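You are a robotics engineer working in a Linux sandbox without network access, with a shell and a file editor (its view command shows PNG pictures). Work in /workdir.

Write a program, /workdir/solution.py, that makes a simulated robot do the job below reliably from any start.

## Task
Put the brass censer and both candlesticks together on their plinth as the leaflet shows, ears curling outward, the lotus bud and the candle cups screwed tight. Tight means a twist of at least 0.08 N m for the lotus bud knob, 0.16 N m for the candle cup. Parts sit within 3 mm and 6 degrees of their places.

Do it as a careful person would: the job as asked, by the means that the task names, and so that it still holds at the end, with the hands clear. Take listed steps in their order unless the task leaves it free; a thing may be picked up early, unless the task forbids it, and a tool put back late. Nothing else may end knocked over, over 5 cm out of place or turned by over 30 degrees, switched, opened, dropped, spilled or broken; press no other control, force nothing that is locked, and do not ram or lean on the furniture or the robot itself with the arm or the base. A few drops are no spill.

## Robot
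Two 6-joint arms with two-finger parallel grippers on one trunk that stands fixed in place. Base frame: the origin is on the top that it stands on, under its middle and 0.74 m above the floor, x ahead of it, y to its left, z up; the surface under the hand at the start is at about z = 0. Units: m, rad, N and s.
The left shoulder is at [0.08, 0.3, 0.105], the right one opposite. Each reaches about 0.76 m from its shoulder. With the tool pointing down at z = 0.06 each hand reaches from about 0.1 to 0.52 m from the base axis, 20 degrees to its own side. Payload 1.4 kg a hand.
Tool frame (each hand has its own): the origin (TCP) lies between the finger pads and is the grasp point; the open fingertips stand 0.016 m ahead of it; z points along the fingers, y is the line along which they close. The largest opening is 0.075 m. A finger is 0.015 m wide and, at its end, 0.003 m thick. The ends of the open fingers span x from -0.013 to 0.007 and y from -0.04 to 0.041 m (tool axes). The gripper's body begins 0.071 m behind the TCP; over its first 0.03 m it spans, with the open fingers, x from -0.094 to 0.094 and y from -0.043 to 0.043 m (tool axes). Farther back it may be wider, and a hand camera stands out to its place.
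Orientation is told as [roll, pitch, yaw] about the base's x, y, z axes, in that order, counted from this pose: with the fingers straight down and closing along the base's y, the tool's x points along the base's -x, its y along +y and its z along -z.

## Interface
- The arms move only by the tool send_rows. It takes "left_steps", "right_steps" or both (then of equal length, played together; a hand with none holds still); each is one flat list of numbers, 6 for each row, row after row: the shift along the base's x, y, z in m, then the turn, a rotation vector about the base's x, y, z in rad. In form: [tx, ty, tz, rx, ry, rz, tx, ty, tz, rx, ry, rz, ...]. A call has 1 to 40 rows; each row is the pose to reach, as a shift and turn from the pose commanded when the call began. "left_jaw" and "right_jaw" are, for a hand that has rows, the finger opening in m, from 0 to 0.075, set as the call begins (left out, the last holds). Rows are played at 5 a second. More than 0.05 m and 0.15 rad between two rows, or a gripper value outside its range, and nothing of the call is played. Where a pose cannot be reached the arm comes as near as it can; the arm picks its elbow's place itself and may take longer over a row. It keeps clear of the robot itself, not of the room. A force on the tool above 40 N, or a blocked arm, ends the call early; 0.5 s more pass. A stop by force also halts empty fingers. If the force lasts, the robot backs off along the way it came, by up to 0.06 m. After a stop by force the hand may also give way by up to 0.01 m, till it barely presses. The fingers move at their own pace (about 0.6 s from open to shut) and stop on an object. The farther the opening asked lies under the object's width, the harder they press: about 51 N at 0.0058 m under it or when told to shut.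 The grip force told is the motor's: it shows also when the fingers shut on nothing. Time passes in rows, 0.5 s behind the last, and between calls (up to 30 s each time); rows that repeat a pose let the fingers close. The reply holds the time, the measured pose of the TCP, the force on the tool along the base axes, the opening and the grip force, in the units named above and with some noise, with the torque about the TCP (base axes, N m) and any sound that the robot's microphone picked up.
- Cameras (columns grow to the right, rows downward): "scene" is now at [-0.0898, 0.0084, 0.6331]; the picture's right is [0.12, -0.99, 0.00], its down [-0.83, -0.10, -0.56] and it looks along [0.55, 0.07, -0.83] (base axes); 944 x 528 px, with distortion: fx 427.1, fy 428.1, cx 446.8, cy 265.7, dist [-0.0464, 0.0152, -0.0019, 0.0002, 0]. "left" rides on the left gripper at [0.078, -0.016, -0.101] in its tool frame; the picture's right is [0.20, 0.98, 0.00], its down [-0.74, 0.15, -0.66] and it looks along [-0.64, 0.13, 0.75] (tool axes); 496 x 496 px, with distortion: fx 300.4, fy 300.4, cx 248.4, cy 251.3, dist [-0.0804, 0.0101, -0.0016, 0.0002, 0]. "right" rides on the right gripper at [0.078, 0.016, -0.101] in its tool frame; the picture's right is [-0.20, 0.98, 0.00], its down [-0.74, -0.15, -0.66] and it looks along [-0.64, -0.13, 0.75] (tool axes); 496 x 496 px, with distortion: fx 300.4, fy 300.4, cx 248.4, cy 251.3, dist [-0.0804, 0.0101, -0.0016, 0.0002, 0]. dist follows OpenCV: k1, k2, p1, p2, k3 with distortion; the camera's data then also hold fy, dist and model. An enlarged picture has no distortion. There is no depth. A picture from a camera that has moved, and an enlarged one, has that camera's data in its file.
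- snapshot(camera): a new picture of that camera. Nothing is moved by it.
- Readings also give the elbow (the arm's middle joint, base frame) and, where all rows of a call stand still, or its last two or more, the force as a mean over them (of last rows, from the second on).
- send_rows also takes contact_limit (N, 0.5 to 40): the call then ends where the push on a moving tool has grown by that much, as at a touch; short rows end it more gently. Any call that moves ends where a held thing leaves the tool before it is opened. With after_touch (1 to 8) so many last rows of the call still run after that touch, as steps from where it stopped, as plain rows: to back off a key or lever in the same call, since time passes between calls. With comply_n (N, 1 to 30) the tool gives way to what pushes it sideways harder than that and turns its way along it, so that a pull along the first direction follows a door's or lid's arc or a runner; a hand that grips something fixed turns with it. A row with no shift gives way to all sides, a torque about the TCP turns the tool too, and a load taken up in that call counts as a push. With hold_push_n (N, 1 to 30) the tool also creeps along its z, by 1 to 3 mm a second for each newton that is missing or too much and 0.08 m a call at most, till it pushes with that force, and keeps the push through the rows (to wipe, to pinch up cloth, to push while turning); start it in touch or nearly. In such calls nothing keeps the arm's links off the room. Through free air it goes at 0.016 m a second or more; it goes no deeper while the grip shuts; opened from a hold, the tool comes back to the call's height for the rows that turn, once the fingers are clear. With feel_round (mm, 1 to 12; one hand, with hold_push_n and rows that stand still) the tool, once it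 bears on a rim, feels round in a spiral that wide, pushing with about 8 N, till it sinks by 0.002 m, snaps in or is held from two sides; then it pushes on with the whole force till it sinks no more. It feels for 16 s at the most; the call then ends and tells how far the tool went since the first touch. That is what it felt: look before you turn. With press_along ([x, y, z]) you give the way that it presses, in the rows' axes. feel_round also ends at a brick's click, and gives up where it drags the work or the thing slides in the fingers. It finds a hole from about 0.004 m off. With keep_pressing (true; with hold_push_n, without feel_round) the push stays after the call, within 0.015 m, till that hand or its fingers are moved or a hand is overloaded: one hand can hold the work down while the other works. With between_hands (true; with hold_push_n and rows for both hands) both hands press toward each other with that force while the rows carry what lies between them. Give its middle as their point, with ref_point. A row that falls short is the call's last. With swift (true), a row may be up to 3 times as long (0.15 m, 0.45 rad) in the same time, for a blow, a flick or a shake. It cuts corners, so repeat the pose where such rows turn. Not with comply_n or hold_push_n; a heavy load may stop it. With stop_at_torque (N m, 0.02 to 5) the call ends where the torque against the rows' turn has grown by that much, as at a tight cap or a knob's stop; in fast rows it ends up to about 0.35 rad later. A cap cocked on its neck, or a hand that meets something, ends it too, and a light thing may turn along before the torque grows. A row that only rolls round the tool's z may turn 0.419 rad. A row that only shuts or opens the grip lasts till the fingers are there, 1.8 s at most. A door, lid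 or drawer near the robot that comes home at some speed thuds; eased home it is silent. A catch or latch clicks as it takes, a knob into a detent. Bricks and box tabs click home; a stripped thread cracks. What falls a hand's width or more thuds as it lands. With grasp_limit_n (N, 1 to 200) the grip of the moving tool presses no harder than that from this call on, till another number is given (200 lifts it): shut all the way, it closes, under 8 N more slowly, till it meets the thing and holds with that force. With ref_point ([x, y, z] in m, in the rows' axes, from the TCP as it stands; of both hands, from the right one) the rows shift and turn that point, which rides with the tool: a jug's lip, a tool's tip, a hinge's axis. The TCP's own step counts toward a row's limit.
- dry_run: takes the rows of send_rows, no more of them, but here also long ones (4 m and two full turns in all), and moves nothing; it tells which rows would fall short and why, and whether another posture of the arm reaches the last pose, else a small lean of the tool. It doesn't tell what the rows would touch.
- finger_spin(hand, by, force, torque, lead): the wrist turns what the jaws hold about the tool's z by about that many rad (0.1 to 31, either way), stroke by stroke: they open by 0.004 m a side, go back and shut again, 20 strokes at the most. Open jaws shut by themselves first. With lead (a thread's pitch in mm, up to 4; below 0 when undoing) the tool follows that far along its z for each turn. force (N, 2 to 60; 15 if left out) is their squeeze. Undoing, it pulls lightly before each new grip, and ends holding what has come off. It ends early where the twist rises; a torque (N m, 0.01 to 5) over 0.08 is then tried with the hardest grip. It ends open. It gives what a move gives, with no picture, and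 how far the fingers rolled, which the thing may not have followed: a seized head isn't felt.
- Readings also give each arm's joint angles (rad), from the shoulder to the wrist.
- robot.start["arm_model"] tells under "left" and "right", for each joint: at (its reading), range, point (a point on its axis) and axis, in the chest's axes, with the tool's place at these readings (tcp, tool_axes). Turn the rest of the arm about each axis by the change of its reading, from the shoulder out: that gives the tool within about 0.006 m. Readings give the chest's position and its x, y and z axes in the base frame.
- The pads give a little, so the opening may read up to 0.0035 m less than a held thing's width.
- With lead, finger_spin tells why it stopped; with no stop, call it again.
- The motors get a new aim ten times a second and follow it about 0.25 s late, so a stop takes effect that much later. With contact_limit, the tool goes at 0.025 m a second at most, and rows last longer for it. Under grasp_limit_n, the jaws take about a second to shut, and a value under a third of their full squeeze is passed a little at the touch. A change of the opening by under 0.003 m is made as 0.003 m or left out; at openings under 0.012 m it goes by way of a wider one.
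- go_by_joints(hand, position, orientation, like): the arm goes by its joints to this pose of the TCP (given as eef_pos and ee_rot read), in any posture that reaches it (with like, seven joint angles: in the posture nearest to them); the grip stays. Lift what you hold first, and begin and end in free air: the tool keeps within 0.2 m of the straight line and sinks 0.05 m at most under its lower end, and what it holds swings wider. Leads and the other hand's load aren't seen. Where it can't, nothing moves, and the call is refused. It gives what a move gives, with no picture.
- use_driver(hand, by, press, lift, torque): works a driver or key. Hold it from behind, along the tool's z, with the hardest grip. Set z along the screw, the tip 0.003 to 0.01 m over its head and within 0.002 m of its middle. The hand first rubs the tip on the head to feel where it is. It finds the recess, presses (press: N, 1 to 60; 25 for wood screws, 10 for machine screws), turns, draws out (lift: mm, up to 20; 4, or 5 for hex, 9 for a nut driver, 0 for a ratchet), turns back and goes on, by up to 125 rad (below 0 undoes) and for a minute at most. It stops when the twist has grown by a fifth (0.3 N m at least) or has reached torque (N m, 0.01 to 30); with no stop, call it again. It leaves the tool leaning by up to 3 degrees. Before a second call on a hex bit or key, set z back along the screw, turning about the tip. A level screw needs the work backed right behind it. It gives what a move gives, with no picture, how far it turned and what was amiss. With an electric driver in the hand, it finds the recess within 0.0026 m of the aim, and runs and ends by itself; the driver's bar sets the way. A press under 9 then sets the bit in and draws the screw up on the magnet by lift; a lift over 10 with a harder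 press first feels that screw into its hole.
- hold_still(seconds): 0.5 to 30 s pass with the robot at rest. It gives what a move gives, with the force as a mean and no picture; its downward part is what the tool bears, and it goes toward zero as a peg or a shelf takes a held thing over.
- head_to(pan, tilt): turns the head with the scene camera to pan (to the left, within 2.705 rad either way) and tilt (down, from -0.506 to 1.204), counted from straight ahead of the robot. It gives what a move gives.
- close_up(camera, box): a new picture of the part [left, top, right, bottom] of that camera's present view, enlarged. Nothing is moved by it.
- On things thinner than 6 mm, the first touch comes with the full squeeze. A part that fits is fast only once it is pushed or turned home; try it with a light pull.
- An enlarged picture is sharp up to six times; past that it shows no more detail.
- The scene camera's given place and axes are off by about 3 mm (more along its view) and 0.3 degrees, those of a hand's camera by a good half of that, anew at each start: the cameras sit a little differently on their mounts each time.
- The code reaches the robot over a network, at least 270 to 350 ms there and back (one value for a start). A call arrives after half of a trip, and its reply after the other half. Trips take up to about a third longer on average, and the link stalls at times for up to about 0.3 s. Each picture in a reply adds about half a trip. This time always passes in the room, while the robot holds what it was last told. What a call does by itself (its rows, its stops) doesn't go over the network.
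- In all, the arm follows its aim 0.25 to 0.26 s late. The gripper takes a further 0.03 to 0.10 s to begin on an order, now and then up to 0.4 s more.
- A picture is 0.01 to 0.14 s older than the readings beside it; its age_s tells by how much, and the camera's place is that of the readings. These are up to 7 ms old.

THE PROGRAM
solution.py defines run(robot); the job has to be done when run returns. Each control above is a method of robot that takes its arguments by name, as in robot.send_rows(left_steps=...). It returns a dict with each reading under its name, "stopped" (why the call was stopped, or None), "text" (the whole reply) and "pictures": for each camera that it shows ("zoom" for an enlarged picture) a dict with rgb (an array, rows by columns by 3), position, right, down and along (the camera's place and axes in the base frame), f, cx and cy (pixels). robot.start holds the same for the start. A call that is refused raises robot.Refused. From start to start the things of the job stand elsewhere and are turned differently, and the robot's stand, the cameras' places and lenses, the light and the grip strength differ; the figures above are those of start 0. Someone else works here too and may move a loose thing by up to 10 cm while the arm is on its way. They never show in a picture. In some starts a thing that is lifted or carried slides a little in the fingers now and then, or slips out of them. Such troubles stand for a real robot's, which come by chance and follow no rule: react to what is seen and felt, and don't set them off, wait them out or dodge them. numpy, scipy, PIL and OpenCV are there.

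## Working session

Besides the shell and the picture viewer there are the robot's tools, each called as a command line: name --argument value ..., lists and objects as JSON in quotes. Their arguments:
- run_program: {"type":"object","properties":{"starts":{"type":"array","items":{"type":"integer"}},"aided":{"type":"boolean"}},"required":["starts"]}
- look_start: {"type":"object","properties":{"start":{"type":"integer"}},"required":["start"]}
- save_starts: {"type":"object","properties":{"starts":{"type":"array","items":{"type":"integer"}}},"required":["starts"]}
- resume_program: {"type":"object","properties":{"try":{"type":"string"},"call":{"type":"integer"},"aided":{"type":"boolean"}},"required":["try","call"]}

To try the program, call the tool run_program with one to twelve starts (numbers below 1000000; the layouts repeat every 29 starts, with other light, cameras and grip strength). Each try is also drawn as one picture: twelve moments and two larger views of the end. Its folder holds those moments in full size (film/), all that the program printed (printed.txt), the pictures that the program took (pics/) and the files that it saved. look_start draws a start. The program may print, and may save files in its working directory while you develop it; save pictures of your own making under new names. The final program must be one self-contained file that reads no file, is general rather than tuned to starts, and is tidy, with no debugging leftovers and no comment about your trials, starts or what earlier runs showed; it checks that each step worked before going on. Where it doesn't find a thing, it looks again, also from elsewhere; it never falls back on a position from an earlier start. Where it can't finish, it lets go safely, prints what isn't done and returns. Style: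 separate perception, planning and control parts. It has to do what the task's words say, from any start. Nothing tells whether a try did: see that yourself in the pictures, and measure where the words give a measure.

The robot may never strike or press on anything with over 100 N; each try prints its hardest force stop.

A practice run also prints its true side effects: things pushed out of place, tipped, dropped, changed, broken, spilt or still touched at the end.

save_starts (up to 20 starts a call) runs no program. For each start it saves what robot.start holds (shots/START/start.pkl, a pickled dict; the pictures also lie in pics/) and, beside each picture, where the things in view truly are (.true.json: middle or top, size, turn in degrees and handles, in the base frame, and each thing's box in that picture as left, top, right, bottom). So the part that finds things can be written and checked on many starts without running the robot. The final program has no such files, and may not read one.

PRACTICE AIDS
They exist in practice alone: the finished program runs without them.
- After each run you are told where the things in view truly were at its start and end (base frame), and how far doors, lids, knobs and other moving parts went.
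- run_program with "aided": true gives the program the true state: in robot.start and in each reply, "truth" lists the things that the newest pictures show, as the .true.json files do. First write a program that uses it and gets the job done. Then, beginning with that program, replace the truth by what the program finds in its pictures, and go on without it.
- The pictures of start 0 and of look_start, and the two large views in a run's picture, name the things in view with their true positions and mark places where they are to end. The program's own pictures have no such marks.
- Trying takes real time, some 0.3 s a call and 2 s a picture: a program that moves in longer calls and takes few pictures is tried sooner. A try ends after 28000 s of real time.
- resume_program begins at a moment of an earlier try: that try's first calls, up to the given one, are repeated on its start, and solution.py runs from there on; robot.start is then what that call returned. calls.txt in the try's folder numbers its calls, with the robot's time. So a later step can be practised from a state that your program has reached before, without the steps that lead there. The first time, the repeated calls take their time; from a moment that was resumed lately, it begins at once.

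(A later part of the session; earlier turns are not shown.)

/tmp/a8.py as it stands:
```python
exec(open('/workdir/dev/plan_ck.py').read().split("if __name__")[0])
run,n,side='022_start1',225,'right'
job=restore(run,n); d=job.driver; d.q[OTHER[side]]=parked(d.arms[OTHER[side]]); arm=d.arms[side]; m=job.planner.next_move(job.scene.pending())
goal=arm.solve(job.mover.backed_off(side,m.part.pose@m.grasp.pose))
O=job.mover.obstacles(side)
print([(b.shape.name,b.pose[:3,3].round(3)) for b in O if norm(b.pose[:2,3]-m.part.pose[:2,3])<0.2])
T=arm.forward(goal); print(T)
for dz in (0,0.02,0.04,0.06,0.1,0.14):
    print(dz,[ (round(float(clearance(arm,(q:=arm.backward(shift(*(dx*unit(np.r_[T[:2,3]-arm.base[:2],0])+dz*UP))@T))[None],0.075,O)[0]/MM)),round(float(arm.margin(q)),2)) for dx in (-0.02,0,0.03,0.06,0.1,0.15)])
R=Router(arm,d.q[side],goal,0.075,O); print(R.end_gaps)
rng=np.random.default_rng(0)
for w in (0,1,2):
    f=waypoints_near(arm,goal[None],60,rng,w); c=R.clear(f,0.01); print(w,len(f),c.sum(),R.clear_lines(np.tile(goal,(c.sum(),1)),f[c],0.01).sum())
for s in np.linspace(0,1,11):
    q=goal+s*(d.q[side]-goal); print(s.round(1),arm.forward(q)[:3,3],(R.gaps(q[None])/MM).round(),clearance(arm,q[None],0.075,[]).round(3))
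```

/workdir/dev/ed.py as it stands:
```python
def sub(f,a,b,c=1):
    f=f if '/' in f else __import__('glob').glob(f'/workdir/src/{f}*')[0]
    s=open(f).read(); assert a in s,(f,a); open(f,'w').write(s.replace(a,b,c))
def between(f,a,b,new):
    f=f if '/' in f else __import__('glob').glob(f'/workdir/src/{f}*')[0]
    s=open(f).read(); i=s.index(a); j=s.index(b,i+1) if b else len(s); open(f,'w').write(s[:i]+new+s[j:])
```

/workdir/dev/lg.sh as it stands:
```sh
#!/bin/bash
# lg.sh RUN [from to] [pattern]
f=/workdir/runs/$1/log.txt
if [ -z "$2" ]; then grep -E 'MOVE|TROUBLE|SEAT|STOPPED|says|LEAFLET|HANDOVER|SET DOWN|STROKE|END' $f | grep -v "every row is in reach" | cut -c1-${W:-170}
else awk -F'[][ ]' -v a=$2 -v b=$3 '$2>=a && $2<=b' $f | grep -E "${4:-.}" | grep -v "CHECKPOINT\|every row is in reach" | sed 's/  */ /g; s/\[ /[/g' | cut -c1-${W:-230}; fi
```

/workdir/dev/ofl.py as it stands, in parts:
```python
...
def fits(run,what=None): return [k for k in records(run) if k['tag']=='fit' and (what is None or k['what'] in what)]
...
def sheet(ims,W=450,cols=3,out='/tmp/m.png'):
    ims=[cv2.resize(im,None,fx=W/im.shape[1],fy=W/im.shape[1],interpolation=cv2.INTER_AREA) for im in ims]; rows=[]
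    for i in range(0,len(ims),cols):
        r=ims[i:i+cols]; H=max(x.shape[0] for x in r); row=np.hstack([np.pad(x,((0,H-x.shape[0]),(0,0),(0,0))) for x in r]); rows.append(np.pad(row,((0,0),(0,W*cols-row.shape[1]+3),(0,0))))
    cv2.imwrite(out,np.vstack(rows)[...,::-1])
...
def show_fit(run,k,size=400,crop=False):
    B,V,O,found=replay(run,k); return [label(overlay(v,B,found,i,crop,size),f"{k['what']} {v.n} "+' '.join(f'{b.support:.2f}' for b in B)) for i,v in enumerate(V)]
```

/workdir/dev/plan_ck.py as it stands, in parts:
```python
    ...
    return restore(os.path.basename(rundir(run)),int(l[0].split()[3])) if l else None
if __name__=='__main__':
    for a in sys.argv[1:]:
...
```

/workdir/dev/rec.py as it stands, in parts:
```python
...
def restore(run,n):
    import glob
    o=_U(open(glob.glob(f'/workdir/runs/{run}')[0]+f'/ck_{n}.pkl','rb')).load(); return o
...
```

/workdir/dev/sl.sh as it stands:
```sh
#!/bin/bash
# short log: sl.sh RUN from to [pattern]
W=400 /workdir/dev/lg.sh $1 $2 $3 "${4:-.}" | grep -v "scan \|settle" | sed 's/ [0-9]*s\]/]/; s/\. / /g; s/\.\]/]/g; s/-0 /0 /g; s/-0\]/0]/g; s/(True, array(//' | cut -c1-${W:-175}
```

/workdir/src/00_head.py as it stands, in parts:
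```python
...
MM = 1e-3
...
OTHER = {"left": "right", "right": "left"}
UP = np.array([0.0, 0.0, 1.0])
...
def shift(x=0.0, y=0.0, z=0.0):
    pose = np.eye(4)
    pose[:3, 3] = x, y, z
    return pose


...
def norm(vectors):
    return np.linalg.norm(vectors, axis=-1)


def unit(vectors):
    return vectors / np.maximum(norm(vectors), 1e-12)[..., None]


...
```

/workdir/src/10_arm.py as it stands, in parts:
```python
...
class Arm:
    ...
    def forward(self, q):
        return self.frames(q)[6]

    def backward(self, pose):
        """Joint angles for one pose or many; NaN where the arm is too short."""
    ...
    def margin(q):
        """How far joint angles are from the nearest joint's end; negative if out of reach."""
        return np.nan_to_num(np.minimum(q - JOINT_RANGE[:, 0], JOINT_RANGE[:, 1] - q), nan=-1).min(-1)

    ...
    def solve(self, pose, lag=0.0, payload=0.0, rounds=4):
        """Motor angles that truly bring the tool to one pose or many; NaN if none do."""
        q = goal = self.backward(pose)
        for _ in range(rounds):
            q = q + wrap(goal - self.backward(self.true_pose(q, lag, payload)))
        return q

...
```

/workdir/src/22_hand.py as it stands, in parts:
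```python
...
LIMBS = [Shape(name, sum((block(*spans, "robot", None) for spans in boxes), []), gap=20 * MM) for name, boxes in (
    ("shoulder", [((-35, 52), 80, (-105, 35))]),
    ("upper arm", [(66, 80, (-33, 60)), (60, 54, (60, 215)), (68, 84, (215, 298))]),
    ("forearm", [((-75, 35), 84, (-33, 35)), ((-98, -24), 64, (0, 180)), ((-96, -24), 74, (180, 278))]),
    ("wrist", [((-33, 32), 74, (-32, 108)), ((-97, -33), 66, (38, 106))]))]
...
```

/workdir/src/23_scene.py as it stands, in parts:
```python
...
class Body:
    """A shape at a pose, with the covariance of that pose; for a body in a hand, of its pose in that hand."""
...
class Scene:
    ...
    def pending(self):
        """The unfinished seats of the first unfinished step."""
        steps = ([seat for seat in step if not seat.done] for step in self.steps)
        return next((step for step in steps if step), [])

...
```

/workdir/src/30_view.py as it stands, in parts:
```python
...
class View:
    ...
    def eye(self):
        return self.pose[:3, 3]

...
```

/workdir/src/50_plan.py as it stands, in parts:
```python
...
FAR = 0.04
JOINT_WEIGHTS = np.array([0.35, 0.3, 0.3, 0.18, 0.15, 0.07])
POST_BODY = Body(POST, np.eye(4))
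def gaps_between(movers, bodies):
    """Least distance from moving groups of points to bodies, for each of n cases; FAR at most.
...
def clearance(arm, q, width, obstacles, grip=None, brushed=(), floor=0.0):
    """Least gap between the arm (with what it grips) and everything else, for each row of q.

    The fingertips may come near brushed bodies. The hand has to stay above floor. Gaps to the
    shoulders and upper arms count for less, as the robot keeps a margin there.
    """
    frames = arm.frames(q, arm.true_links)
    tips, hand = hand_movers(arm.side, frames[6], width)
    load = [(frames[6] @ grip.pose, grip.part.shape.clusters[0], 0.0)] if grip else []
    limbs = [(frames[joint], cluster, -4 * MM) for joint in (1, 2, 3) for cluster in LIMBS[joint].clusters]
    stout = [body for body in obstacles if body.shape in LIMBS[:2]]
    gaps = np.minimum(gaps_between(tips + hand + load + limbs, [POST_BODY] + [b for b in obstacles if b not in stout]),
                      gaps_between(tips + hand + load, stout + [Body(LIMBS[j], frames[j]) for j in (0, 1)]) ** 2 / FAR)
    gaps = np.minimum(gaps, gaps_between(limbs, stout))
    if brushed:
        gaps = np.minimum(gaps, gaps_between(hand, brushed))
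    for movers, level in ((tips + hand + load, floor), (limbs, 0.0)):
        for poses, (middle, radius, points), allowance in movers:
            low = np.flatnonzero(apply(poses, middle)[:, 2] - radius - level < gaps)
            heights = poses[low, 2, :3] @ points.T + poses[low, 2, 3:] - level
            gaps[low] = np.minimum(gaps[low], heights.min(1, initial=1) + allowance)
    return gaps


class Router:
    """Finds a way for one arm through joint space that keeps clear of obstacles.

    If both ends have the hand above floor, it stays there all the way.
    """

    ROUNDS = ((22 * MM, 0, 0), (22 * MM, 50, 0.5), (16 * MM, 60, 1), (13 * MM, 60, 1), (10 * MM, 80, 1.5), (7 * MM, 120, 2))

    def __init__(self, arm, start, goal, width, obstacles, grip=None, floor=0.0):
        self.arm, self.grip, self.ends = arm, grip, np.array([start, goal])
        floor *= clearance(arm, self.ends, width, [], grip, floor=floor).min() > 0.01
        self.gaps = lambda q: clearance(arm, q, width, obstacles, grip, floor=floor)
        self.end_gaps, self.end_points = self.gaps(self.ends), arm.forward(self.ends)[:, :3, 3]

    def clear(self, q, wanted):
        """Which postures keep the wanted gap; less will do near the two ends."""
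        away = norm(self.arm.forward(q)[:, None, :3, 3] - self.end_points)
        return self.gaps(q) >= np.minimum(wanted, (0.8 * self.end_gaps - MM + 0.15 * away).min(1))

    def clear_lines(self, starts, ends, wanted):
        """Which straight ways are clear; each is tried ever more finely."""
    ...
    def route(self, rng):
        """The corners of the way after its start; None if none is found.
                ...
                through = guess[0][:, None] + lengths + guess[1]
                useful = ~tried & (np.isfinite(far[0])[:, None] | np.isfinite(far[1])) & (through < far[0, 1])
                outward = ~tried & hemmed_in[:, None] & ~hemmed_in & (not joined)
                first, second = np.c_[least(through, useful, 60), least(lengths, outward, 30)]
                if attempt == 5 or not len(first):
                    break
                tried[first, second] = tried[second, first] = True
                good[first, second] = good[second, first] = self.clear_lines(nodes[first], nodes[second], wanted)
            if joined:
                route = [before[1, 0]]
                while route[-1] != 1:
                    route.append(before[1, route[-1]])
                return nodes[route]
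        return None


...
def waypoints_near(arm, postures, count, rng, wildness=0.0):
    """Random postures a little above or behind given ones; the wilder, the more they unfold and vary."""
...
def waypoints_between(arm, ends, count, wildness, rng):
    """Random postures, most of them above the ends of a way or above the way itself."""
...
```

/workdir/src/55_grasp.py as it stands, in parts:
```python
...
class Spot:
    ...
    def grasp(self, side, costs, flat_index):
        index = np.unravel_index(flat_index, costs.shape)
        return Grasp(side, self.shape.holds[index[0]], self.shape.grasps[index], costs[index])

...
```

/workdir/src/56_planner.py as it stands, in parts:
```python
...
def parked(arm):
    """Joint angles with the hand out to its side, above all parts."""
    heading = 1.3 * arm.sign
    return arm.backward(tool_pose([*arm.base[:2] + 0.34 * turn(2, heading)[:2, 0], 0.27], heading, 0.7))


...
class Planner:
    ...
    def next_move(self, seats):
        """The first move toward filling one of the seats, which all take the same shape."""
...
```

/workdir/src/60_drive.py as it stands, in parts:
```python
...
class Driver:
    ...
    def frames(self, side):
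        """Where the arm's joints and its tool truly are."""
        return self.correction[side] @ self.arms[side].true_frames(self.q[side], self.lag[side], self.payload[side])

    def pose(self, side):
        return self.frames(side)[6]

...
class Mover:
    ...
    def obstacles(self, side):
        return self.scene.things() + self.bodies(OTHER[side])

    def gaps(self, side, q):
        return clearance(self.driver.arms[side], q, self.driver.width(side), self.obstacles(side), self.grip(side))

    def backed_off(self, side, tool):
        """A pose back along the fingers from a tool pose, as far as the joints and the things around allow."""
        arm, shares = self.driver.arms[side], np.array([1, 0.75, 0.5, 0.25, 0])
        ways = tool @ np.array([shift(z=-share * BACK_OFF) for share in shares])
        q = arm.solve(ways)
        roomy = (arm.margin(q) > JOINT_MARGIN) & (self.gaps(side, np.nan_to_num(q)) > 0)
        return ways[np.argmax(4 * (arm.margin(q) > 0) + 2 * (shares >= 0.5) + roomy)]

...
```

```bash
cd /workdir && cat >> /tmp/a8.py <<'E'
print('---')
src=open('/workdir/src/50_plan.py').read().replace("            if joined:\n","            print(wanted,len(nodes),np.isfinite(far).sum(1),norm(self.arm.forward(nodes[hemmed_in])[:,:2,3]-self.arm.base[:2]).max().round(3),self.arm.forward(nodes[hemmed_in])[:,2,3].max().round(3))\n            if joined:\n")
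exec(src)
for s in range(2): print(Router(arm,d.q[side],goal,0.075,O).route(np.random.default_rng(s)))
E
python3 /tmp/a8.py | sed -n '/---/,$p'
```

```text
---
0.022 2 [1 1] 0.255 0.181
0.022 46 [38  1] 0.11 0.053
0.016 115 [53  5] 0.141 0.071
0.013000000000000001 182 [53 10] 0.15 0.071
0.01 307 [53 14] 0.158 0.077
0.007 519 [53 22] 0.173 0.083
None
0.022 2 [1 1] 0.255 0.181
0.022 42 [38  2] 0.132 0.059
0.016 107 [52  6] 0.164 0.071
0.013000000000000001 185 [52  9] 0.169 0.071
0.01 301 [52 11] 0.169 0.073
0.007 502 [52 19] 0.18 0.083
None
```

```bash
cd /workdir && python3 - <<'E'
exec(open('dev/ed.py').read())
between('50','    def route(self, rng):','def waypoints_near','''    def escape(self, end, wanted, rng):
        """Postures reached from a hemmed-in end by short clear lines, one after another, and those lines."""
        nodes, lines = self.ends[[end]], []
        for _ in range(6):
            parents = rng.choice(np.argsort(-norm((nodes - nodes[0]) * JOINT_WEIGHTS))[:8], 50)
            fresh = nodes[parents] + rng.normal(size=(50, 6)) * rng.uniform(0.005, 0.04, (50, 1)) / JOINT_WEIGHTS
            kept = np.flatnonzero((self.arm.margin(fresh) > 0.02) & self.clear(fresh, wanted))
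            kept = kept[self.clear_lines(nodes[parents[kept]], fresh[kept], wanted)]
            lines += zip(parents[kept], itertools.count(len(nodes)))
            nodes = np.r_[nodes, fresh[kept]]
        return nodes[1:], np.reshape(lines, (-1, 2)).astype(int)

    def route(self, rng):
        """The corners of the way after its start; None if none is found."""
        nodes, good, hemmed_in = self.ends, np.zeros((2, 2), bool), 0
        for wanted, count, wildness in self.ROUNDS:
            if wildness > 1:
                fresh, lines = self.escape(hemmed_in, wanted, rng)
                first, second = np.where(lines > 0, lines + len(nodes) - 1, hemmed_in).T
                nodes, good = np.r_[nodes, fresh], np.pad(good, (0, len(fresh)))
                good[first, second] = good[second, first] = True
            fresh = np.r_[waypoints_between(self.arm, self.ends, count, wildness, rng),
                          waypoints_near(self.arm, self.ends, count // 3, rng)]
            nodes = np.r_[nodes, fresh[self.clear(fresh, wanted)]] if len(fresh) else nodes
            lengths, good = self.lengths(nodes), np.pad(good, (0, len(nodes) - len(good)))
            tried = good | np.eye(len(nodes), dtype=bool)
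            for attempt in range(5):
                far, before = dijkstra(sparse.csr_matrix(lengths * good), indices=[0, 1], return_predecessors=True)
                guess = np.where(np.isfinite(far), far, lengths[:2] + 1)
                through = guess[0][:, None] + lengths + guess[1]
                through[tried | (np.isinf(far[0])[:, None] & np.isinf(far[1]))] = np.inf
                if np.isinf(far[0, 1]) and wildness > 1:
                    through = np.where(np.isfinite(through), through * rng.uniform(1, 2, through.shape), np.inf)
                order = np.argsort(through, axis=None)[:70]
                first, second = np.unravel_index(order[through.flat[order] < far[0, 1]], through.shape)
                if attempt == 4 or not len(first):
                    break
                tried[first, second] = tried[second, first] = True
                good[first, second] = good[second, first] = self.clear_lines(nodes[first], nodes[second], wanted)
            if np.isfinite(far[0, 1]):
                route = [before[1, 0]]
                while route[-1] != 1:
                    route.append(before[1, route[-1]])
                return nodes[route]
            hemmed_in = np.isfinite(far).sum(1).argmin()
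        return None


''')
between('50','def waypoints_near','def waypoints_between','''def waypoints_near(arm, postures, count, rng):
    """Random postures a little above or behind given ones."""
    tools = arm.forward(postures[rng.integers(0, len(postures), count)])
    tools[:, :3, 3] += (rng.normal(size=(count, 3)) * 0.015 + np.outer(rng.uniform(0, 0.07, count), UP)
                        - tools[:, :3, 2] * rng.uniform(-0.01, 0.05, (count, 1)))
    q = arm.backward(tools)
    return q[arm.margin(q) > 0.02]


''')
E
cat > /tmp/a8.py <<'E'
exec(open('/workdir/dev/plan_ck.py').read().split("if __name__")[0])
run,n,side='022_start1',225,'right'
job=restore(run,n); d=job.driver; d.q[OTHER[side]]=parked(d.arms[OTHER[side]]); arm=d.arms[side]; m=job.planner.next_move(job.scene.pending())
goal=arm.solve(job.mover.backed_off(side,m.part.pose@m.grasp.pose))
O=job.mover.obstacles(side)
src=open('/workdir/src/50_plan.py').read().replace("            hemmed_in = np.isfinite(far).sum(1).argmin()\n","            hemmed_in = np.isfinite(far).sum(1).argmin()\n            H=np.isfinite(far[hemmed_in]); print(wanted,len(nodes),np.isfinite(far).sum(1),norm(self.arm.forward(nodes[H])[:,:2,3]-self.arm.base[:2]).max().round(3),self.arm.forward(nodes[H])[:,2,3].max().round(3))\n")
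exec(src)
for s in range(4): t0=time.time(); r=Router(arm,d.q[side],goal,0.075,O).route(np.random.default_rng(s)); print(r if r is None else arm.forward(r)[:,:3,3].round(3).tolist(),time.time()-t0)
E
python3 /tmp/a8.py
```

```text
0.022 2 [1 1] 0.255 0.181
0.022 46 [33  1] 0.11 0.053
0.016 107 [54  2] 0.11 0.056
0.013000000000000001 164 [70  2] 0.11 0.056
0.01 358 [ 70 109] 0.293 0.323
0.007 731 [311 109] 0.176 0.117
None 1.6659820079803467
0.022 2 [1 1] 0.255 0.181
0.022 42 [34  2] 0.132 0.059
0.016 99 [58  2] 0.132 0.059
0.013000000000000001 159 [72  2] 0.132 0.059
0.01 329 [72 91] 0.321 0.283
0.007 735 [342  91] 0.177 0.118
None 1.7008581161499023
0.022 2 [1 1] 0.255 0.181
0.022 47 [33  1] 0.11 0.053
0.016 105 [52  2] 0.127 0.074
0.013000000000000001 166 [73  2] 0.127 0.074
0.01 337 [73 88] 0.327 0.28
0.007 743 [351  88] 0.184 0.119
None 1.614640712738037
0.022 2 [1 1] 0.255 0.181
0.022 42 [36  1] 0.11 0.053
0.016 100 [52  2] 0.11 0.053
0.013000000000000001 163 [67  2] 0.11 0.053
0.01 357 [ 67 107] 0.286 0.312
0.007 754 [330 107] 0.185 0.158
None 1.7409958839416504
```

```bash
cd /workdir && python3 - <<'E'
exec(open('dev/ed.py').read())
between('50','    def escape(self','def waypoints_near','''    def explore(self, nodes, wanted, rng):
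        """Grows a tree from each end, by short steps toward the nodes and toward the other tree.

        Returns all postures of the way where the two meet; None if they don't.
        """
        trees = [[[end]] for end in self.ends]
        for turn_number in range(40):
            own, other = trees[::1 - 2 * (turn_number % 2)]
            tips, far_tips = (np.array([branch[-1] for branch in tree]) for tree in (own, other))
            aims = np.r_[rng.choice(nodes, 40) + rng.normal(size=(40, 6)) * 0.5, rng.choice(far_tips, 20)]
            parents = norm((aims[:, None] - tips) * JOINT_WEIGHTS).argmin(1)
            steps = unit((aims - tips[parents]) * JOINT_WEIGHTS) + rng.normal(size=aims.shape) * 0.3
            fresh = tips[parents] + steps * rng.uniform(0.01, 0.06, (len(aims), 1)) / JOINT_WEIGHTS
            kept = np.flatnonzero((self.arm.margin(fresh) > 0.02) & self.clear(fresh, wanted))
            kept = kept[self.clear_lines(tips[parents[kept]], fresh[kept], wanted)]
            branches = [own[parents[index]] + [fresh[index]] for index in kept]
            own += branches
            nearest = norm((fresh[kept, None] - far_tips) * JOINT_WEIGHTS).argmin(1)
            for index in np.flatnonzero(self.clear_lines(fresh[kept], far_tips[nearest], wanted))[:1]:
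                return np.array(branches[index] + other[nearest[index]][::-1])[::1 - 2 * (turn_number % 2)]
        return None

    def shortened(self, way, wanted):
        """The corners of a way after its start, without those that a clear line can skip."""
        corners = [0]
        while corners[-1] < len(way) - 1:
            onward = way[corners[-1] + 1:]
            clear = self.clear_lines(np.tile(way[corners[-1]], (len(onward), 1)), onward, wanted)
            corners.append(corners[-1] + 1 + max(np.flatnonzero(clear), default=0))
        return way[corners[1:]]

    def route(self, rng):
        """The corners of the way after its start; None if none is found."""
        nodes, good = self.ends, np.zeros((2, 2), bool)
        for wanted, count, wildness in self.ROUNDS:
            fresh = np.r_[waypoints_between(self.arm, self.ends, count, wildness, rng),
                          waypoints_near(self.arm, self.ends, count // 3, rng)]
            nodes = np.r_[nodes, fresh[self.clear(fresh, wanted)]] if len(fresh) else nodes
            lengths, good = self.lengths(nodes), np.pad(good, (0, len(nodes) - len(good)))
            tried = good | np.eye(len(nodes), dtype=bool)
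            for attempt in range(5):
                far, before = dijkstra(sparse.csr_matrix(lengths * good), indices=[0, 1], return_predecessors=True)
                guess = np.where(np.isfinite(far), far, lengths[:2] + 1)
                through = guess[0][:, None] + lengths + guess[1]
                through[tried | (np.isinf(far[0])[:, None] & np.isinf(far[1]))] = np.inf
                order = np.argsort(through, axis=None)[:70]
                first, second = np.unravel_index(order[through.flat[order] < far[0, 1]], through.shape)
                if attempt == 4 or not len(first):
                    break
                tried[first, second] = tried[second, first] = True
                good[first, second] = good[second, first] = self.clear_lines(nodes[first], nodes[second], wanted)
            if np.isfinite(far[0, 1]):
                route = [before[1, 0]]
                while route[-1] != 1:
                    route.append(before[1, route[-1]])
                return nodes[route]
        for wanted in 10 * MM, 6 * MM:
            if (way := self.explore(nodes, wanted, rng)) is not None:
                return self.shortened(way, wanted)
        return None


''')
sub('50',", (13 * MM, 60, 1), (10 * MM, 80, 1.5), (7 * MM, 120, 2))",", (13 * MM, 60, 1), (10 * MM, 80, 1.5))")
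s=open('/tmp/a8.py').read().split("src=open")[0]+"for s in range(5): t0=time.time(); r=Router(arm,d.q[side],goal,0.075,O).route(np.random.default_rng(s)); print(r if r is None else arm.forward(r)[:,:3,3].round(3).tolist(),time.time()-t0)\n"
open('/tmp/a8.py','w').write(s)
E
python3 /tmp/a8.py
```

```text
None 4.840802907943726
None 5.228315591812134
None 5.22624135017395
None 5.160934209823608
None 5.138689279556274
```

```bash
cd /workdir && cat > /tmp/a9.py <<'E'
exec(open('/tmp/a8.py').read().split("for s in range(5)")[0])
R=Router(arm,d.q[side],goal,0.075,O)
for dq in (-0.3,-0.6,-0.9,0.3,0.6):
    g=goal+[dq,0,0,0,0,0]; T=arm.forward(g); print('dq',dq,T[:3,3],R.gaps(g[None]))
    for dz in (-0.01,0,0.02,0.04,0.06):
        print('  ',dz,[round(float(R.gaps((arm.backward(shift(*(dx*unit(np.r_[T[:2,3]-arm.base[:2],0])+dz*UP))@T))[None])[0]/MM)) for dx in (0,0.02,0.04,0.06,0.08,0.1,0.12,0.15)])
print([(b.shape.name,b.pose[:3,3].round(3)) for b in O if b.shape.look!='robot' and b.pose[1,3]<-0.1])
E
python3 /tmp/a9.py
```

```text
dq -0.3 [ 0.0928 -0.4049  0.0533] [0.0001]
   -0.01 [0, 2, 9, 17, 1, 0, 9, 16]
   0 [0, 4, 16, 17, 1, 1, 10, 20]
   0.02 [4, 16, 14, 9, 1, 5, 15, 32]
   0.04 [1, 1, 1, 0, 0, 5, 28, 40]
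   0.06 [0, 0, 0, 2, 6, 11, 28, 40]
dq -0.6 [ 0.0604 -0.4099  0.0533] [0.0001]
   -0.01 [0, 12, 33, 17, 1, 0, 9, 34]
   0 [0, 16, 33, 17, 1, 1, 10, 40]
   0.02 [4, 16, 14, 9, 1, 5, 15, 40]
   0.04 [1, 1, 1, 0, 0, 5, 28, 40]
   0.06 [0, 0, 0, 2, 6, 11, 28, 40]
dq -0.9 [ 0.0279 -0.4051  0.0533] [0.0234]
   -0.01 [25, 34, 34, 17, 1, 0, 9, 34]
   0 [23, 40, 34, 17, 1, 1, 10, 40]
   0.02 [15, 18, 14, 9, 1, 5, 15, 40]
   0.04 [1, 1, 1, 0, 0, 5, 28, 40]
   0.06 [0, 0, 0, 2, 6, 11, 28, 40]
dq 0.3 [ 0.1464 -0.3681  0.0533] [0.0081]
   -0.01 [2, 2, 14, 17, 1, 0, 1, 1]
   0 [8, 9, 20, 17, 1, 1, 2, 1]
   0.02 [15, 18, 14, 9, 1, 5, 2, 6]
   0.04 [1, 1, 1, 0, 0, 5, 6, 11]
   0.06 [0, 0, 0, 2, 6, 11, 22, 22]
dq 0.6 [ 0.1626 -0.3395  0.0533] [0.0234]
   -0.01 [17, 25, 30, 17, 1, 0, 1, 1]
   0 [23, 30, 34, 17, 1, 1, 1, 2]
   0.02 [15, 18, 14, 9, 1, 2, 2, 2]
   0.04 [1, 1, 1, 0, 0, 5, 4, 4]
   0.06 [0, 0, 0, 2, 6, 11, 19, 19]
[('drip pan', array([ 0.422, -0.473,  0.   ])), ('censer ear', array([ 0.312, -0.41 ,  0.006])), ('plain neck', array([ 0.328, -0.569,  0.   ])), ('censer ear', array([ 0.267, -0.407,  0.005])), ('censer lid', array([ 0.142, -0.41 ,  0.   ])), ('fluted stem', array([ 0.161, -0.621,  0.   ])), ('candle cup', array([ 0.329, -0.495,  0.   ])), ('lotus bud', array([ 0.178, -0.528,  0.01 ])), ('leaflet', array([ 0.618, -0.126,  0.   ])), ('ear block', array([ 0.312, -0.41 ,  0.   ])), ('ear block', array([ 0.267, -0.407,  0.   ])), ('plinth', array([ 0.283, -0.155,  0.   ])), ('censer stand', array([ 0.282, -0.155,  0.02 ])), ('candlestick foot', array([ 0.314, -0.284,  0.02 ])), ('censer bowl', array([ 0.282, -0.155,  0.066]))]
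```

```bash
cd /workdir && python3 - <<'E'
exec(open('dev/ed.py').read())
between('50','    def explore(self','    def route(self','')
sub('50','''        for wanted in 10 * MM, 6 * MM:
            if (way := self.explore(nodes, wanted, rng)) is not None:
                return self.shortened(way, wanted)
''','')
sub('50',", (13 * MM, 60, 1), (10 * MM, 80, 1.5))",", (13 * MM, 60, 1), (10 * MM, 80, 1.5), (7 * MM, 120, 2))")
sub('50','''    gaps = np.minimum(gaps_between(tips + hand + load + limbs, [POST_BODY] + [b for b in obstacles if b not in stout]),
                      gaps_between(tips + hand + load, stout + [Body(LIMBS[j], frames[j]) for j in (0, 1)]) ** 2 / FAR)
    gaps = np.minimum(gaps, gaps_between(limbs, stout))
''','''    to_stout = gaps_between(tips + hand + load, stout + [Body(LIMBS[j], frames[j]) for j in (0, 1)])
    gaps = np.min([gaps_between(tips + hand + load + limbs, [POST_BODY] + [b for b in obstacles if b not in stout]),
                   to_stout * abs(to_stout) / FAR, gaps_between(limbs, stout)], 0)
''')
E
python3 /tmp/a7.py; sed -n '/^class Shape/,/^def /p' src/20_shapes.py; grep -n "class Hold" -A22 src/20_shapes.py
```

```text
022_start1 right q [ 0.5087 -0.1938  1.7726  1.2406  1.3971 -0.5258] [ 0.2729 -0.17    0.1853] 0.0739 ('self 40', [])
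  goal [-0.958  -0.5114  2.4461  1.1203  1.6697  0.5499] ('self 12', []) ('self 12', []) 0.0
   goal 0.075 [2, 2, 2] 0.5
   goal 0.075 [2, 2, 2] 0.5
   park 0.075 [1, 1, 1] 0.0
   park 0.075 [1, 1, 1] 0.0
022_start13 left q [-1.303  -0.0955  1.4412  1.1009  1.5642 -0.0116] [0.1522 0.6265 0.2663] 0.0734 ('self 40', [])
  goal [ 1.3769  0.6175  1.6197 -0.0331  1.6291  0.7665] ('self 20', [('shoulder', 0), ('upper arm', 1)]) ('self 26', [('shoulder', 3), ('upper arm', 8)]) 0.0
   goal 0.0734 [None, 4, 3] 5.7
   goal 0.042 [3, 3, 2] 1.0
   park 0.0734 [1, 1, 1] 0.0
   park 0.042 [1, 1, 1] 0.0
class Shape:
    """A rigid thing. Its origin is the middle of its underside and z is its axis.

    period is the turn about z after which it looks the same; 0 if it is round.
    """

    def __init__(self, name, pieces, period=0.0, mass=0.0, holds=(), gap=6 * MM):
        self.name, self.pieces, self.period, self.mass, self.holds, self.gap = name, pieces, period, mass, holds, gap
        self.corners = np.concatenate([piece.corners for piece in pieces])
        self.low, self.high = self.corners.min(0), self.corners.max(0)
        self.middle = (self.low + self.high) / 2
        self.radius = norm(self.corners - self.middle).max()
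        self.box = np.array(list(itertools.product(*zip(self.low, self.high))))
        self.look = pieces[0].look

    def centre(self):
        """About where its weight acts."""
        return np.average([piece.corners.mean(0) for piece in self.pieces], 0,
                          [ConvexHull(piece.corners).volume for piece in self.pieces])

    def rests(self):
        """The different poses in which it can lie on a level top, its centre over the origin."""
        arms = self.corners - self.centre
        rocking = rotation_of([0.02, 0.03, 0.01]) @ np.array(list(itertools.product((-1, 1), repeat=3))).T * 1.5 * DEG
        downs = []
        for down in sorted(ConvexHull(self.corners).equations[:, :3], key=lambda normal: normal[2]):
            twins = down * [[1, 1, 1], [-1, -1, 1] if self.period == np.pi else [1, 1, 1]]
            known = any(abs(other[2] - down[2]) < 0.1 if self.period == 0 else (twins @ other).max() > 0.95
                        for other in downs)
            if not known and (arms @ unit(down + rocking.T).T).max(0).min() > (arms @ down).max() - 0.01 * MM:
                downs.append(down)
        return [make_pose(Rotation.align_vectors([-UP], [down])[0].as_matrix(), UP * (arms @ down).max())
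                @ shift(*-self.centre) for down in downs]

    def turned(self, rest, step):
        """A rest turned about the vertical in steps, through all the ways in which it looks different."""
        span = self.period if abs(rest[2, 2]) > 0.999 else 2 * np.pi
        return turn(2, np.arange(0, max(span - 1e-6, 1e-6), step)) @ rest

    def field(self):
        """Distances to the shape on a grid around it: first corner, cell size, values."""
        cell = max(1.25 * MM, (np.prod(self.high - self.low + 0.03) / 3e5) ** (1 / 3))
        corner = self.low - 0.015
        filled = np.zeros(np.ceil((self.high + 0.015 - corner) / cell).astype(int) + 1, bool)
        for piece in self.pieces:
            spans = tuple(slice(int(a), int(b) + 2) for a, b in
                          zip((piece.corners.min(0) - corner) / cell, (piece.corners.max(0) - corner) / cell))
            points = np.moveaxis(np.mgrid[spans], 0, -1) * cell + corner
            filled[spans] |= piece.distance(points) < 0.4 * cell
        return corner, cell, (distance_transform_edt(~filled) * cell).astype(np.float32)

    def distance(self, points):
        """How far points in the shape's frame are from it."""
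        if len(self.pieces) <= 2 and not self.pieces[0].round:
            return np.min([piece.distance(points) for piece in self.pieces], 0)
        corner, cell, values = self.field
        place = (points - corner) / cell
        within = np.clip(place, 0, np.array(values.shape) - 1)
        index = (within + 0.5).astype(int)
        return np.hypot(values[index[..., 0], index[..., 1], index[..., 2]], norm(place - within) * cell)

    def clusters(self):
        """The surface as groups of points: (middle, radius, points) for each."""
        groups = [piece.skin(self.gap) for piece in self.pieces]
        if self.holds:
            groups = [np.concatenate(groups)]
        return [(g.mean(0), norm(g - g.mean(0)).max(), g) for g in groups]

    def grasps(self):
        """Tool poses in the shape's frame, by hold, lean and azimuth; NaN where a hold has none."""
        return np.array([hold.tool_poses() for hold in self.holds])


LEANS = np.arange(-127.5, 136, 7.5) * DEG
AZIMUTHS = np.arange(24) * 15 * DEG
FINGER_END = 15.5 * MM
WIDE_OPEN = 75 * MM


class Hold:
    """A place to grip a shape, in mm.

    point lies midway between the two pads, which are width apart. The fingers' ends
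    reach depth below it. every is the turn (degrees) between the azimuths that fit.
    """

    def __init__(self, point, width, depth, every=15, first=0, cost=0.0):
        self.point, self.width, self.depth = np.array(point) * MM, width * MM, depth * MM
        self.fits = (np.round(AZIMUTHS / DEG) - first) % every == 0
        self.opening = min(WIDE_OPEN, self.width + 18 * MM)
        self.cost = cost

    def tool_pose(self, lean, azimuth):
        """The tool in the shape's frame, leaning from the shape's axis toward azimuth."""
        pad = shift((self.depth - 6 * MM) * np.sin(lean), 0,
                    max(self.depth * np.cos(lean), min(self.depth, 7 * MM)) - FINGER_END)
        return shift(*self.point) @ turn(2, azimuth) @ turn(1, -lean) @ FINGERS_DOWN @ pad

    def tool_poses(self):
        poses = np.array([self.tool_pose(lean, AZIMUTHS) for lean in LEANS])
        poses[:, ~self.fits] = np.nan
        return poses


def bar(rungs, thickness):
137:class Hold:
138-    """A place to grip a shape, in mm.
139-
140-    point lies midway between the two pads, which are width apart. The fingers' ends
141-    reach depth below it. every is the turn (degrees) between the azimuths that fit.
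142-    """
143-
144-    def __init__(self, point, width, depth, every=15, first=0, cost=0.0):
145-        self.point, self.width, self.depth = np.array(point) * MM, width * MM, depth * MM
146-        self.fits = (np.round(AZIMUTHS / DEG) - first) % every == 0
147-        self.opening = min(WIDE_OPEN, self.width + 18 * MM)
148-        self.cost = cost
149-
150-    def tool_pose(self, lean, azimuth):
151-        """The tool in the shape's frame, leaning from the shape's axis toward azimuth."""
152-        pad = shift((self.depth - 6 * MM) * np.sin(lean), 0,
153-                    max(self.depth * np.cos(lean), min(self.depth, 7 * MM)) - FINGER_END)
154-        return shift(*self.point) @ turn(2, azimuth) @ turn(1, -lean) @ FINGERS_DOWN @ pad
155-
156-    def tool_poses(self):
157-        poses = np.array([self.tool_pose(lean, AZIMUTHS) for lean in LEANS])
158-        poses[:, ~self.fits] = np.nan
159-        return poses
```

```bash
cd /workdir && W=200 dev/sl.sh 022_start0 560 720 | head -70; ls runs/022_start0/ck_* | tr '\n' ' '; sed -n '/^def post_under/,/^def /p;/^def brass_shown/,/^def /p' src/40_find.py; grep -n "^SURE\|^LIKELY\|SURE, " src/*.py
```

```text
[560] turn 16.0 0.17600000000000002 90 15 1 [0.5 -1 1.3] 0.8 None [-1.2, -3.5, 14.5] [0.21, -0.12, 0.2] 0.0231
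[567] inspect s bud [0.4 0.9 -0.9 0.4 0.1 0.1] 0.75 19:0.61,131:0.77 ERR[1.1 0.4 -0.4] | stack [-0.5 -0.2 0 0 0 0.1] 0.87 28:0.89,67:0.87 cam[0 0.3 0.2]
[567] inspect s bud [1.2 1.2 -1.1 0.6 -0.9 0.1] 0.74 19:0.58,129:0.77 ERR[1.6 0.6 -0.6] | stack [-0.5 -0.2 0 0 0 0.1] 0.87 28:0.89,72:0.87 cam[0.2 0.2 0.2]
[567] SEAT lotus bud [1.4 -0.9 0.4] 0.4
[567] MOVE censer ear [0.241 -0.163 0.005] right 4 60 2.8 [0.31 , -0.029, 0.095]))
[573] locate r ear [-0.1 1.5 -0.5 0 0.3 -0.5] 0.81 87:0.81 ERR[0.8 0.2 -1.6] cam[0 -0.2 0.4]
[576] at grasp [-0.9 -1.1 -1.1 -0.2 -0.1 -0.1]
[577] shut 0.0136 51.4
[578] lifted [0.2 -0.9 -0.3 -0.3 0.2 0.1] 0.0125
[580] grip r ear [-1.7 3.9 -0.9 0.4 4.6 2.1] 0.79 57:0.79 ERR[-5.8 0.9 -4.1] cam[0 0 0]
[580] centre right [-1.1 3.1 12.4]
[586] grip r ear [-0.3 3.2 0.9 1.1 -0.6 -0.9] 0.43 126:0.22,104:0.69 ERR[-0.4 -3.2 -3.1] | stack [-0.1 -0.9 -0.1 0 0 -1.1] 0.81 101:0.77,93:0.85 cam[-0.5 1.7 0.9]
[586] grip r ear [-0.3 3.5 0.7 1.3 -0.5 -0.6] 0.43 127:0.21,105:0.69 ERR[-0.4 -3 -3.3] | stack [-0.2 -1 -0.1 0 0 -1.3] 0.81 104:0.78,94:0.85 cam[-0.6 1.5 0.9]
[586] grip r ear [-0.5 -0.2 0.8 -0.7 -0.6 -0.3] 0.44 127:0.16,102:0.79 ERR[-0.3 -3.8 -2.8] | stack [0 -1.2 0 0 0 -1.5] 0.80 103:0.76,93:0.85 cam[-0.7 1.1 0.8]
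[586] grip r ear [0.7 8.5 1.1 5.5 -0.5 2.6] 0.67 125:0.64,106:0.70 ERR[0.1 -1.5 -2.3] | stack [0 -0.9 0 0 0 -1 ] 0.80 107:0.77,91:0.83 cam[-0.2 1.6 1 ]
[586] grip r ear [0.9 -0.1 -0.7 -1.5 -1.7 -0.9] 0.45 119:0.15,99:0.81 ERR[0.4 -1.9 -3.2] | stack [0 -1 0 0 0 -1.3] 0.80 104:0.76,92:0.85 cam[-0.5 1.2 0.9]
[586] grip r ear [-3.4 -0.2 2.2 -1.5 1 0.2] 0.45 105:0.23,117:0.66 ERR[-3.1 -7.3 -2.1] | stack [-1.3 -0.9 -0.1 0 0 -1.6] 0.72 111:0.63,93:0.82 cam[-1.8 1.4 0.5]
[586] grip r ear [-0.6 3 4.5 0.8 -0.7 -0.4] 0.44 116:0.24,106:0.67 ERR[-0.8 -3 -4.4] | stack [-0.3 -0.9 -0.1 0 0 -1.3] 0.82 101:0.78,92:0.85 cam[-0.8 1.7 0.8]
[586] grip r ear [-0.6 -0.6 5.9 0.3 -0.9 0.3] 0.45 135:0.20,102:0.78 ERR[-0.5 -4.9 -2.9] | stack [0 -1.2 0 0 0 -1.6] 0.80 104:0.76,94:0.85 cam[-0.7 0.7 0.8]
[586] grip r ear [-1.8 4.5 3.3 2.4 -0.2 3.1] 0.55 118:0.48,112:0.62 ERR[-2.3 -3.2 -5.4] | stack [-1 -0.6 -0.1 0 0 -1.2] 0.77 107:0.70,92:0.85 cam[-1.2 1.8 0.7]
[586] grip r ear [-0.4 -3.5 5.3 0.7 -2.2 -0.8] 0.59 55:0.26,100:0.78 ERR[-1.2 -6.8 -3 ] | stack [0.1 -1 -0.1 0 0 -1.5] 0.78 104:0.74,93:0.83 cam[-1 -0.2 1.3]
[586] grip r ear [-3.6 0.1 3 -2 2.6 -1.3] 0.49 103:0.28,119:0.68 ERR[-1.9 -7 -6.9] | stack [-0.1 -0.9 -0.1 0 0 -1.2] 0.80 111:0.76,93:0.85 cam[-0.8 1.3 0.8]
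[586] grip r ear [-0.8 3.4 1.6 1.8 0.1 0.9] 0.40 103:0.22,102:0.57 ERR[-0.3 -3.2 -12.5] | stack [-0.2 -0.9 -0.1 0 0 -1.3] 0.80 103:0.78,93:0.83 cam[-0.5 1.5 0.9]
[586] grip r ear [-1.4 -1.9 4.2 0 0.1 0.9] 0.39 115:0.23,102:0.56 ERR[-0.5 -5.8 -9.6] | stack [0 -1.1 0 0 0 -1.3] 0.81 103:0.78,93:0.84 cam[-0.5 1.1 1 ]
[586] grip r ear [-1 5.4 4.8 2.9 1.7 3.8] 0.55 120:0.50,106:0.61 ERR[-0.1 -2.5 -9.3] | stack [0 -0.9 -0.1 0 0 -1.2] 0.80 108:0.76,92:0.84 cam[-0.3 1.4 0.9]
[586] grip r ear [-1.4 -4.3 7.4 2.2 -1.3 0.8] 0.52 51:0.19,104:0.69 ERR[-1 -8.4 -6.5] | stack [0.1 -1 -0.1 0 0 -1.5] 0.79 102:0.75,95:0.83 cam[-1.1 -0.6 1.4]
[586] grip r ear [-4 -1.1 3.1 1.3 1 -2.3] 0.48 82:0.32,113:0.60 ERR[-3.1 -10.7 -10.5] | stack [-0.1 -1.1 -0.1 0 0 -1.5] 0.80 107:0.77,94:0.84 cam[-0.8 1.1 0.8]
[590] grip r ear [-0.5 0.1 1.6 -0.1 1 -0.2] 0.80 108:0.82,102:0.78 ERR[0.5 -1.7 -1 ] | stack [-0.2 -0.3 0 0 0 -0.5] 0.79 103:0.77,104:0.81 cam[0.4 -0.1 0.4]
[590] miss [-0.8 0.2 5.6 -0.1 1 0.4] 0.0125
[593] grip r ear [-0.3 0.1 1.1 -0.2 0.8 -0.3] 0.82 106:0.83,102:0.80 ERR[0.8 -1.2 -1.7] | stack [0.1 0 0 0 0 0.2] 0.77 106:0.73,105:0.81 cam[0.3 -0.2 0.2]
[593] miss [0.3 -0.4 3.6 -0.3 -0.1 -0.3] 0.0125
[594] down 15 [0 -0.2 4 0.3 -0.4 -0.1]
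[595] home [1.8 1 1.9 0.5 -1 0 ] [0.5, -2.0, 2.7]
[600] inspect r ear [0.4 -0.9 0.4 0.1 2.5 -1.2] 0.79 101:0.73,117:0.84 ERR[0.7 -0.2 -1.6] | stack [0.1 -0.1 -0.1 0 -0.1 -0.5] 0.78 113:0.75,110:0.82 cam[0.3 -0.9 -0.4]
[600] inspect r ear [0.1 -1.2 0.8 0 2.7 -1.3] 0.78 101:0.73,115:0.83 ERR[0.6 -0.4 -1.2] | stack [0.1 0 0 0 0 -0.3] 0.79 112:0.76,107:0.82 cam[0.2 -0.8 -0.2]
[600] SEAT censer ear [0.8 0.4 2.5] 2.5
[600] MOVE censer ear [0.285 -0.161 0.005] left 4 52 3.4 [0.208, -0.006, 0.095]))
[607] locate r ear [-0.1 1.9 -0.3 -0.6 0.6 0.1] 0.83 105:0.83 ERR[-0.3 -0.7 -0.9] cam[0 -0.3 0.3]
[610] at grasp [-1.4 -0.7 2 0.3 0.2 -0.2]
[611] shut 0.0125 51.3
[612] lifted [-0.4 -0.9 1 -0.3 0.2 0 ] 0.0125
[614] grip r ear [2.8 1.5 0.7 0.7 -2.8 1.3] 0.46 94:0.46 ERR[-8.2 -1.5 -2.3] cam[0 0 0]
[614] grip r ear [3.1 1.6 0.7 0.7 -2.7 1.3] 0.49 94:0.49 ERR[-7.8 -1.4 -2.3] cam[0 0 0]
[614] grip r ear [-1.6 1.8 -0.1 0.7 2 0.6] 0.48 98:0.48 ERR[-7.9 -1.2 -2.8] cam[0 0 0]
[614] grip r ear [5.7 1.1 0.8 0.4 -4.3 1.3] 0.41 90:0.41 ERR[-7.6 -1.6 -1.3] cam[0 0 0]
[614] grip r ear [-1 3 0.2 1.6 2.3 1 ] 0.56 105:0.56 ERR[-5.7 -0.7 -1.9] cam[0 0 0]
[614] grip r ear [0.1 -0.2 2.6 0.2 -1 2.2] 0.38 13:0.11,98:0.41 ERR[-11.9 -2.2 0.6] cam[-1.5 -0.1 -0.7]
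[614] grip r ear [-5.4 0 5 -0.4 3.3 1.1] 0.41 106:0.41 ERR[-11.9 -2.2 -3 ] cam[0 0 0]
[614] grip r ear [-1.8 1.8 5 0.7 2.5 0.9] 0.48 100:0.48 ERR[-7.6 -1.2 -2.7] cam[0 0 0]
[614] grip r ear [-0.8 -0.1 4.9 -0.3 -2.1 0.7] 0.41 107:0.41 ERR[-12.6 -2.4 -2.4] cam[0 0 0]
[614] grip r ear [-0.7 3.1 5.3 1.9 0.7 0.9] 0.56 109:0.56 ERR[-6.5 -0.7 -2.3] cam[0 0 0]
[614] grip r ear [1.5 -0.3 -0.9 0.7 -0.5 1.3] 0.26 19:0.23,133:0.26 ERR[-10.4 -3.1 -8.2] cam[0 -1.1 0.2]
[614] grip r ear [-0.2 1.2 -0.2 0.8 -0.3 0.3] 0.24 136:0.24 ERR[-9.5 -1.9 -13.3] cam[0 0 0]
[614] grip r ear [-4.9 1.8 5 0.6 0.5 0.6] 0.37 128:0.37 ERR[-12.3 -1.1 -7.9] cam[0 0 0]
[614] grip r ear [-2.3 0.4 1.3 0.7 1.9 0.7] 0.25 17:0.15,132:0.27 ERR[-11.3 -2.6 -11.9] cam[-0.2 -0.5 0 ]
[614] grip r ear [-0.4 2.6 5.9 1.1 -1.5 -0.5] 0.46 132:0.46 ERR[-8.1 -0.3 -7.2] cam[0 0 0]
[614] grip r ear [-2.1 0.6 0.2 -0.2 0.4 0.3] 0.27 25:0.23,136:0.27 ERR[-13.7 -1.9 -12.2] cam[-0.6 0.3 -0.4]
[614] centre left [0 1.2 11.8]
[620] grip r ear [0 2.3 1.8 3.3 -3 0.4] 0.64 119:0.64 ERR[0.7 6.3 1.4] | stack [-0.3 0.3 0 0 0 -0.2] 0.58 80:0.45,160:0.64 cam[-0.7 -0.2 -0.1]
[620] grip r ear [-0.1 1.4 0.8 5.2 -3.3 -0.4] 0.66 117:0.66 ERR[0.4 4.2 0.3] | stack [-0.3 0.3 0 0 0 -0.2] 0.58 78:0.45,159:0.64 cam[-0.7 -0.1 0 ]
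[628] grip r ear [2.4 2.9 5.2 3.1 -1.5 1 ] 0.50 15:0.10,45:0.63 ERR[1.2 4.3 6.5] | stack [0.4 -1.6 0 0 0 0.2] 0.80 27:0.71,103:0.83 cam[0 0.3 0.8]
[628] grip r ear [1.3 3.3 5.5 2.3 -0.8 0.7] 0.49 15:0.11,50:0.61 ERR[0.6 5.3 7 ] | stack [-0.3 -1.5 0 0 0 0 ] 0.78 29:0.68,97:0.81 cam[-0.7 0.3 0.5]
[628] grip r ear [0.4 -3.6 2.1 -2.6 -2.3 1.3] 0.46 25:0.26,84:0.52 ERR[-2 0.4 3 ] | stack [-1.5 -1.8 -0.1 0 0 -1.1] 0.66 39:0.39,87:0.78 cam[-2.3 0.1 0.1]
[628] grip r ear [0.4 -1.3 3.6 -2.1 0.8 0.2] 0.44 24:0.10,36:0.66 ERR[1.2 5.4 5.9] | stack [0.2 -1.4 0 0 0 0.3] 0.79 31:0.70,100:0.82 cam[-0.1 0.3 0.6]
[628] grip r ear [-1.2 -2.7 2.6 -2.8 -0.6 3.5] 0.48 29:0.35,103:0.51 ERR[-3.5 -0.4 3.9] | stack [-2.1 -1.3 -0.1 0 0.1 -1.2] 0.63 41:0.37,89:0.76 cam[-3.2 0.7 -0.3]
[628] grip r ear [2 1.6 6.2 0.5 -2.9 1.4] 0.52 29:0.28,39:0.71 ERR[1.1 7.6 7.7] | stack [0.8 -1.4 0 0 0 0.1] 0.82 36:0.81,102:0.82 cam[0.3 0.4 0.6]
[628] grip r ear [3.9 1.7 -0.5 7.2 -3.9 0.3] 0.57 14:0.13,51:0.69 ERR[0.9 0.2 -5 ] | stack [0.6 -1.7 0 0 0 0.1] 0.80 31:0.73,95:0.83 cam[0.3 0.1 0.6]
[628] grip r ear [0.8 -5 5.5 -3.3 -1.7 1.5] 0.47 22:0.30,70:0.53 ERR[-1.2 -0.4 1.4] | stack [-1.1 -2 -0.1 0 0 -1.1] 0.70 38:0.50,88:0.79 cam[-2.1 0.2 0.2]
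[628] grip r ear [2 -3.3 2.1 1.4 -2.2 -0.1] 0.45 25:0.23,47:0.56 ERR[0.5 1.1 -1.8] | stack [-0.2 -1.5 0 0 0 0 ] 0.78 32:0.64,89:0.84 cam[-0.6 0.2 0.3]
[628] grip r ear [0.1 -7.6 5.4 -9.3 -0.3 2 ] 0.53 31:0.49,99:0.55 ERR[-1.6 -0.8 -0.8] | stack [-0.4 -1.6 0 0 0.1 -0.8] 0.70 39:0.52,97:0.77 cam[-1.1 0.7 0.4]
runs/022_start0/ck_143.pkl runs/022_start0/ck_161.pkl runs/022_start0/ck_180.pkl runs/022_start0/ck_193.pkl runs/022_start0/ck_219.pkl runs/022_start0/ck_233.pkl runs/022_start0/ck_350.pkl runs/022_start0/ck_363.pkl runs/022_start0/ck_382.pkl runs/022_start0/ck_396.pkl runs/022_start0/ck_414.pkl runs/022_start0/ck_428.pkl runs/022_start0/ck_450.pkl runs/022_start0/ck_567.pkl runs/022_start0/ck_580.pkl runs/022_start0/ck_600.pkl runs/022_start0/ck_614.pkl runs/022_start0/ck_656.pkl runs/022_start0/ck_671.pkl runs/022_start0/ck_677.pkl runs/022_start0/ck_680.pkl runs/022_start0/ck_716.pkl runs/022_start0/ck_728.pkl def post_under(ear):
    """The piece of the ear block that an ear stands in; none if it lies."""
    upright = ear.shape is EAR and lean_of(ear.pose) < 15 * DEG
    return [Body(EAR_POST, standing(*ear.pose[:2, 3], 0, yaw_of(ear.pose)))] * int(upright)


def likely_bodies(view, place, radius, guesses, known):
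def brass_shown(view, bodies, others):
    """For each body: how much of it shows beside all else, how much of that is brass, and how much bare table or wood."""
    masks = [paint(np.zeros(view.size[::-1], np.uint8),
                   [hull for hull, piece in zip(hulls_of(view, body), body.shape.pieces) if piece.look == "brass"])
             for body in bodies]
    alone = sum(masks, silhouette(view, [other for other in others if other.shape.look != "wood"])) == 1
    shares = []
    for body, mask in zip(bodies, masks):
        colours = view.rgb[alone & (mask > 0)]
        shown = len(colours) / max(mask.sum(), 1) * view.inside(view.pixels(body.box)).mean()
        brass = tint(colours, "brass") > 0.5
        bare = table_coloured(colours.astype(float)) | (~brass & (tint(colours, "wood") > 0.8))
        shares.append((shown, brass.sum() / max(len(colours), 1), bare.sum() / max(len(colours), 1)))
    return shares


def identify(view, place, radius, guesses, known):
src/40_find.py:5:SURE, LIKELY = 0.7, 0.5
```

```bash
cd /workdir && cat > /tmp/a1.py <<'E'
exec(open('/workdir/dev/ofl.py').read())
run='022_start0'; F=fits(run)
ims=[]
for n,i in ((573,0),(580,0),(607,0),(614,0),(590,0)):
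    k=[k for k in F if k['n']==n][i]; ims+=show_fit(run,k,360)
sheet(ims,330,4)
E
python3 /tmp/a1.py
```

```text
(no output)
```

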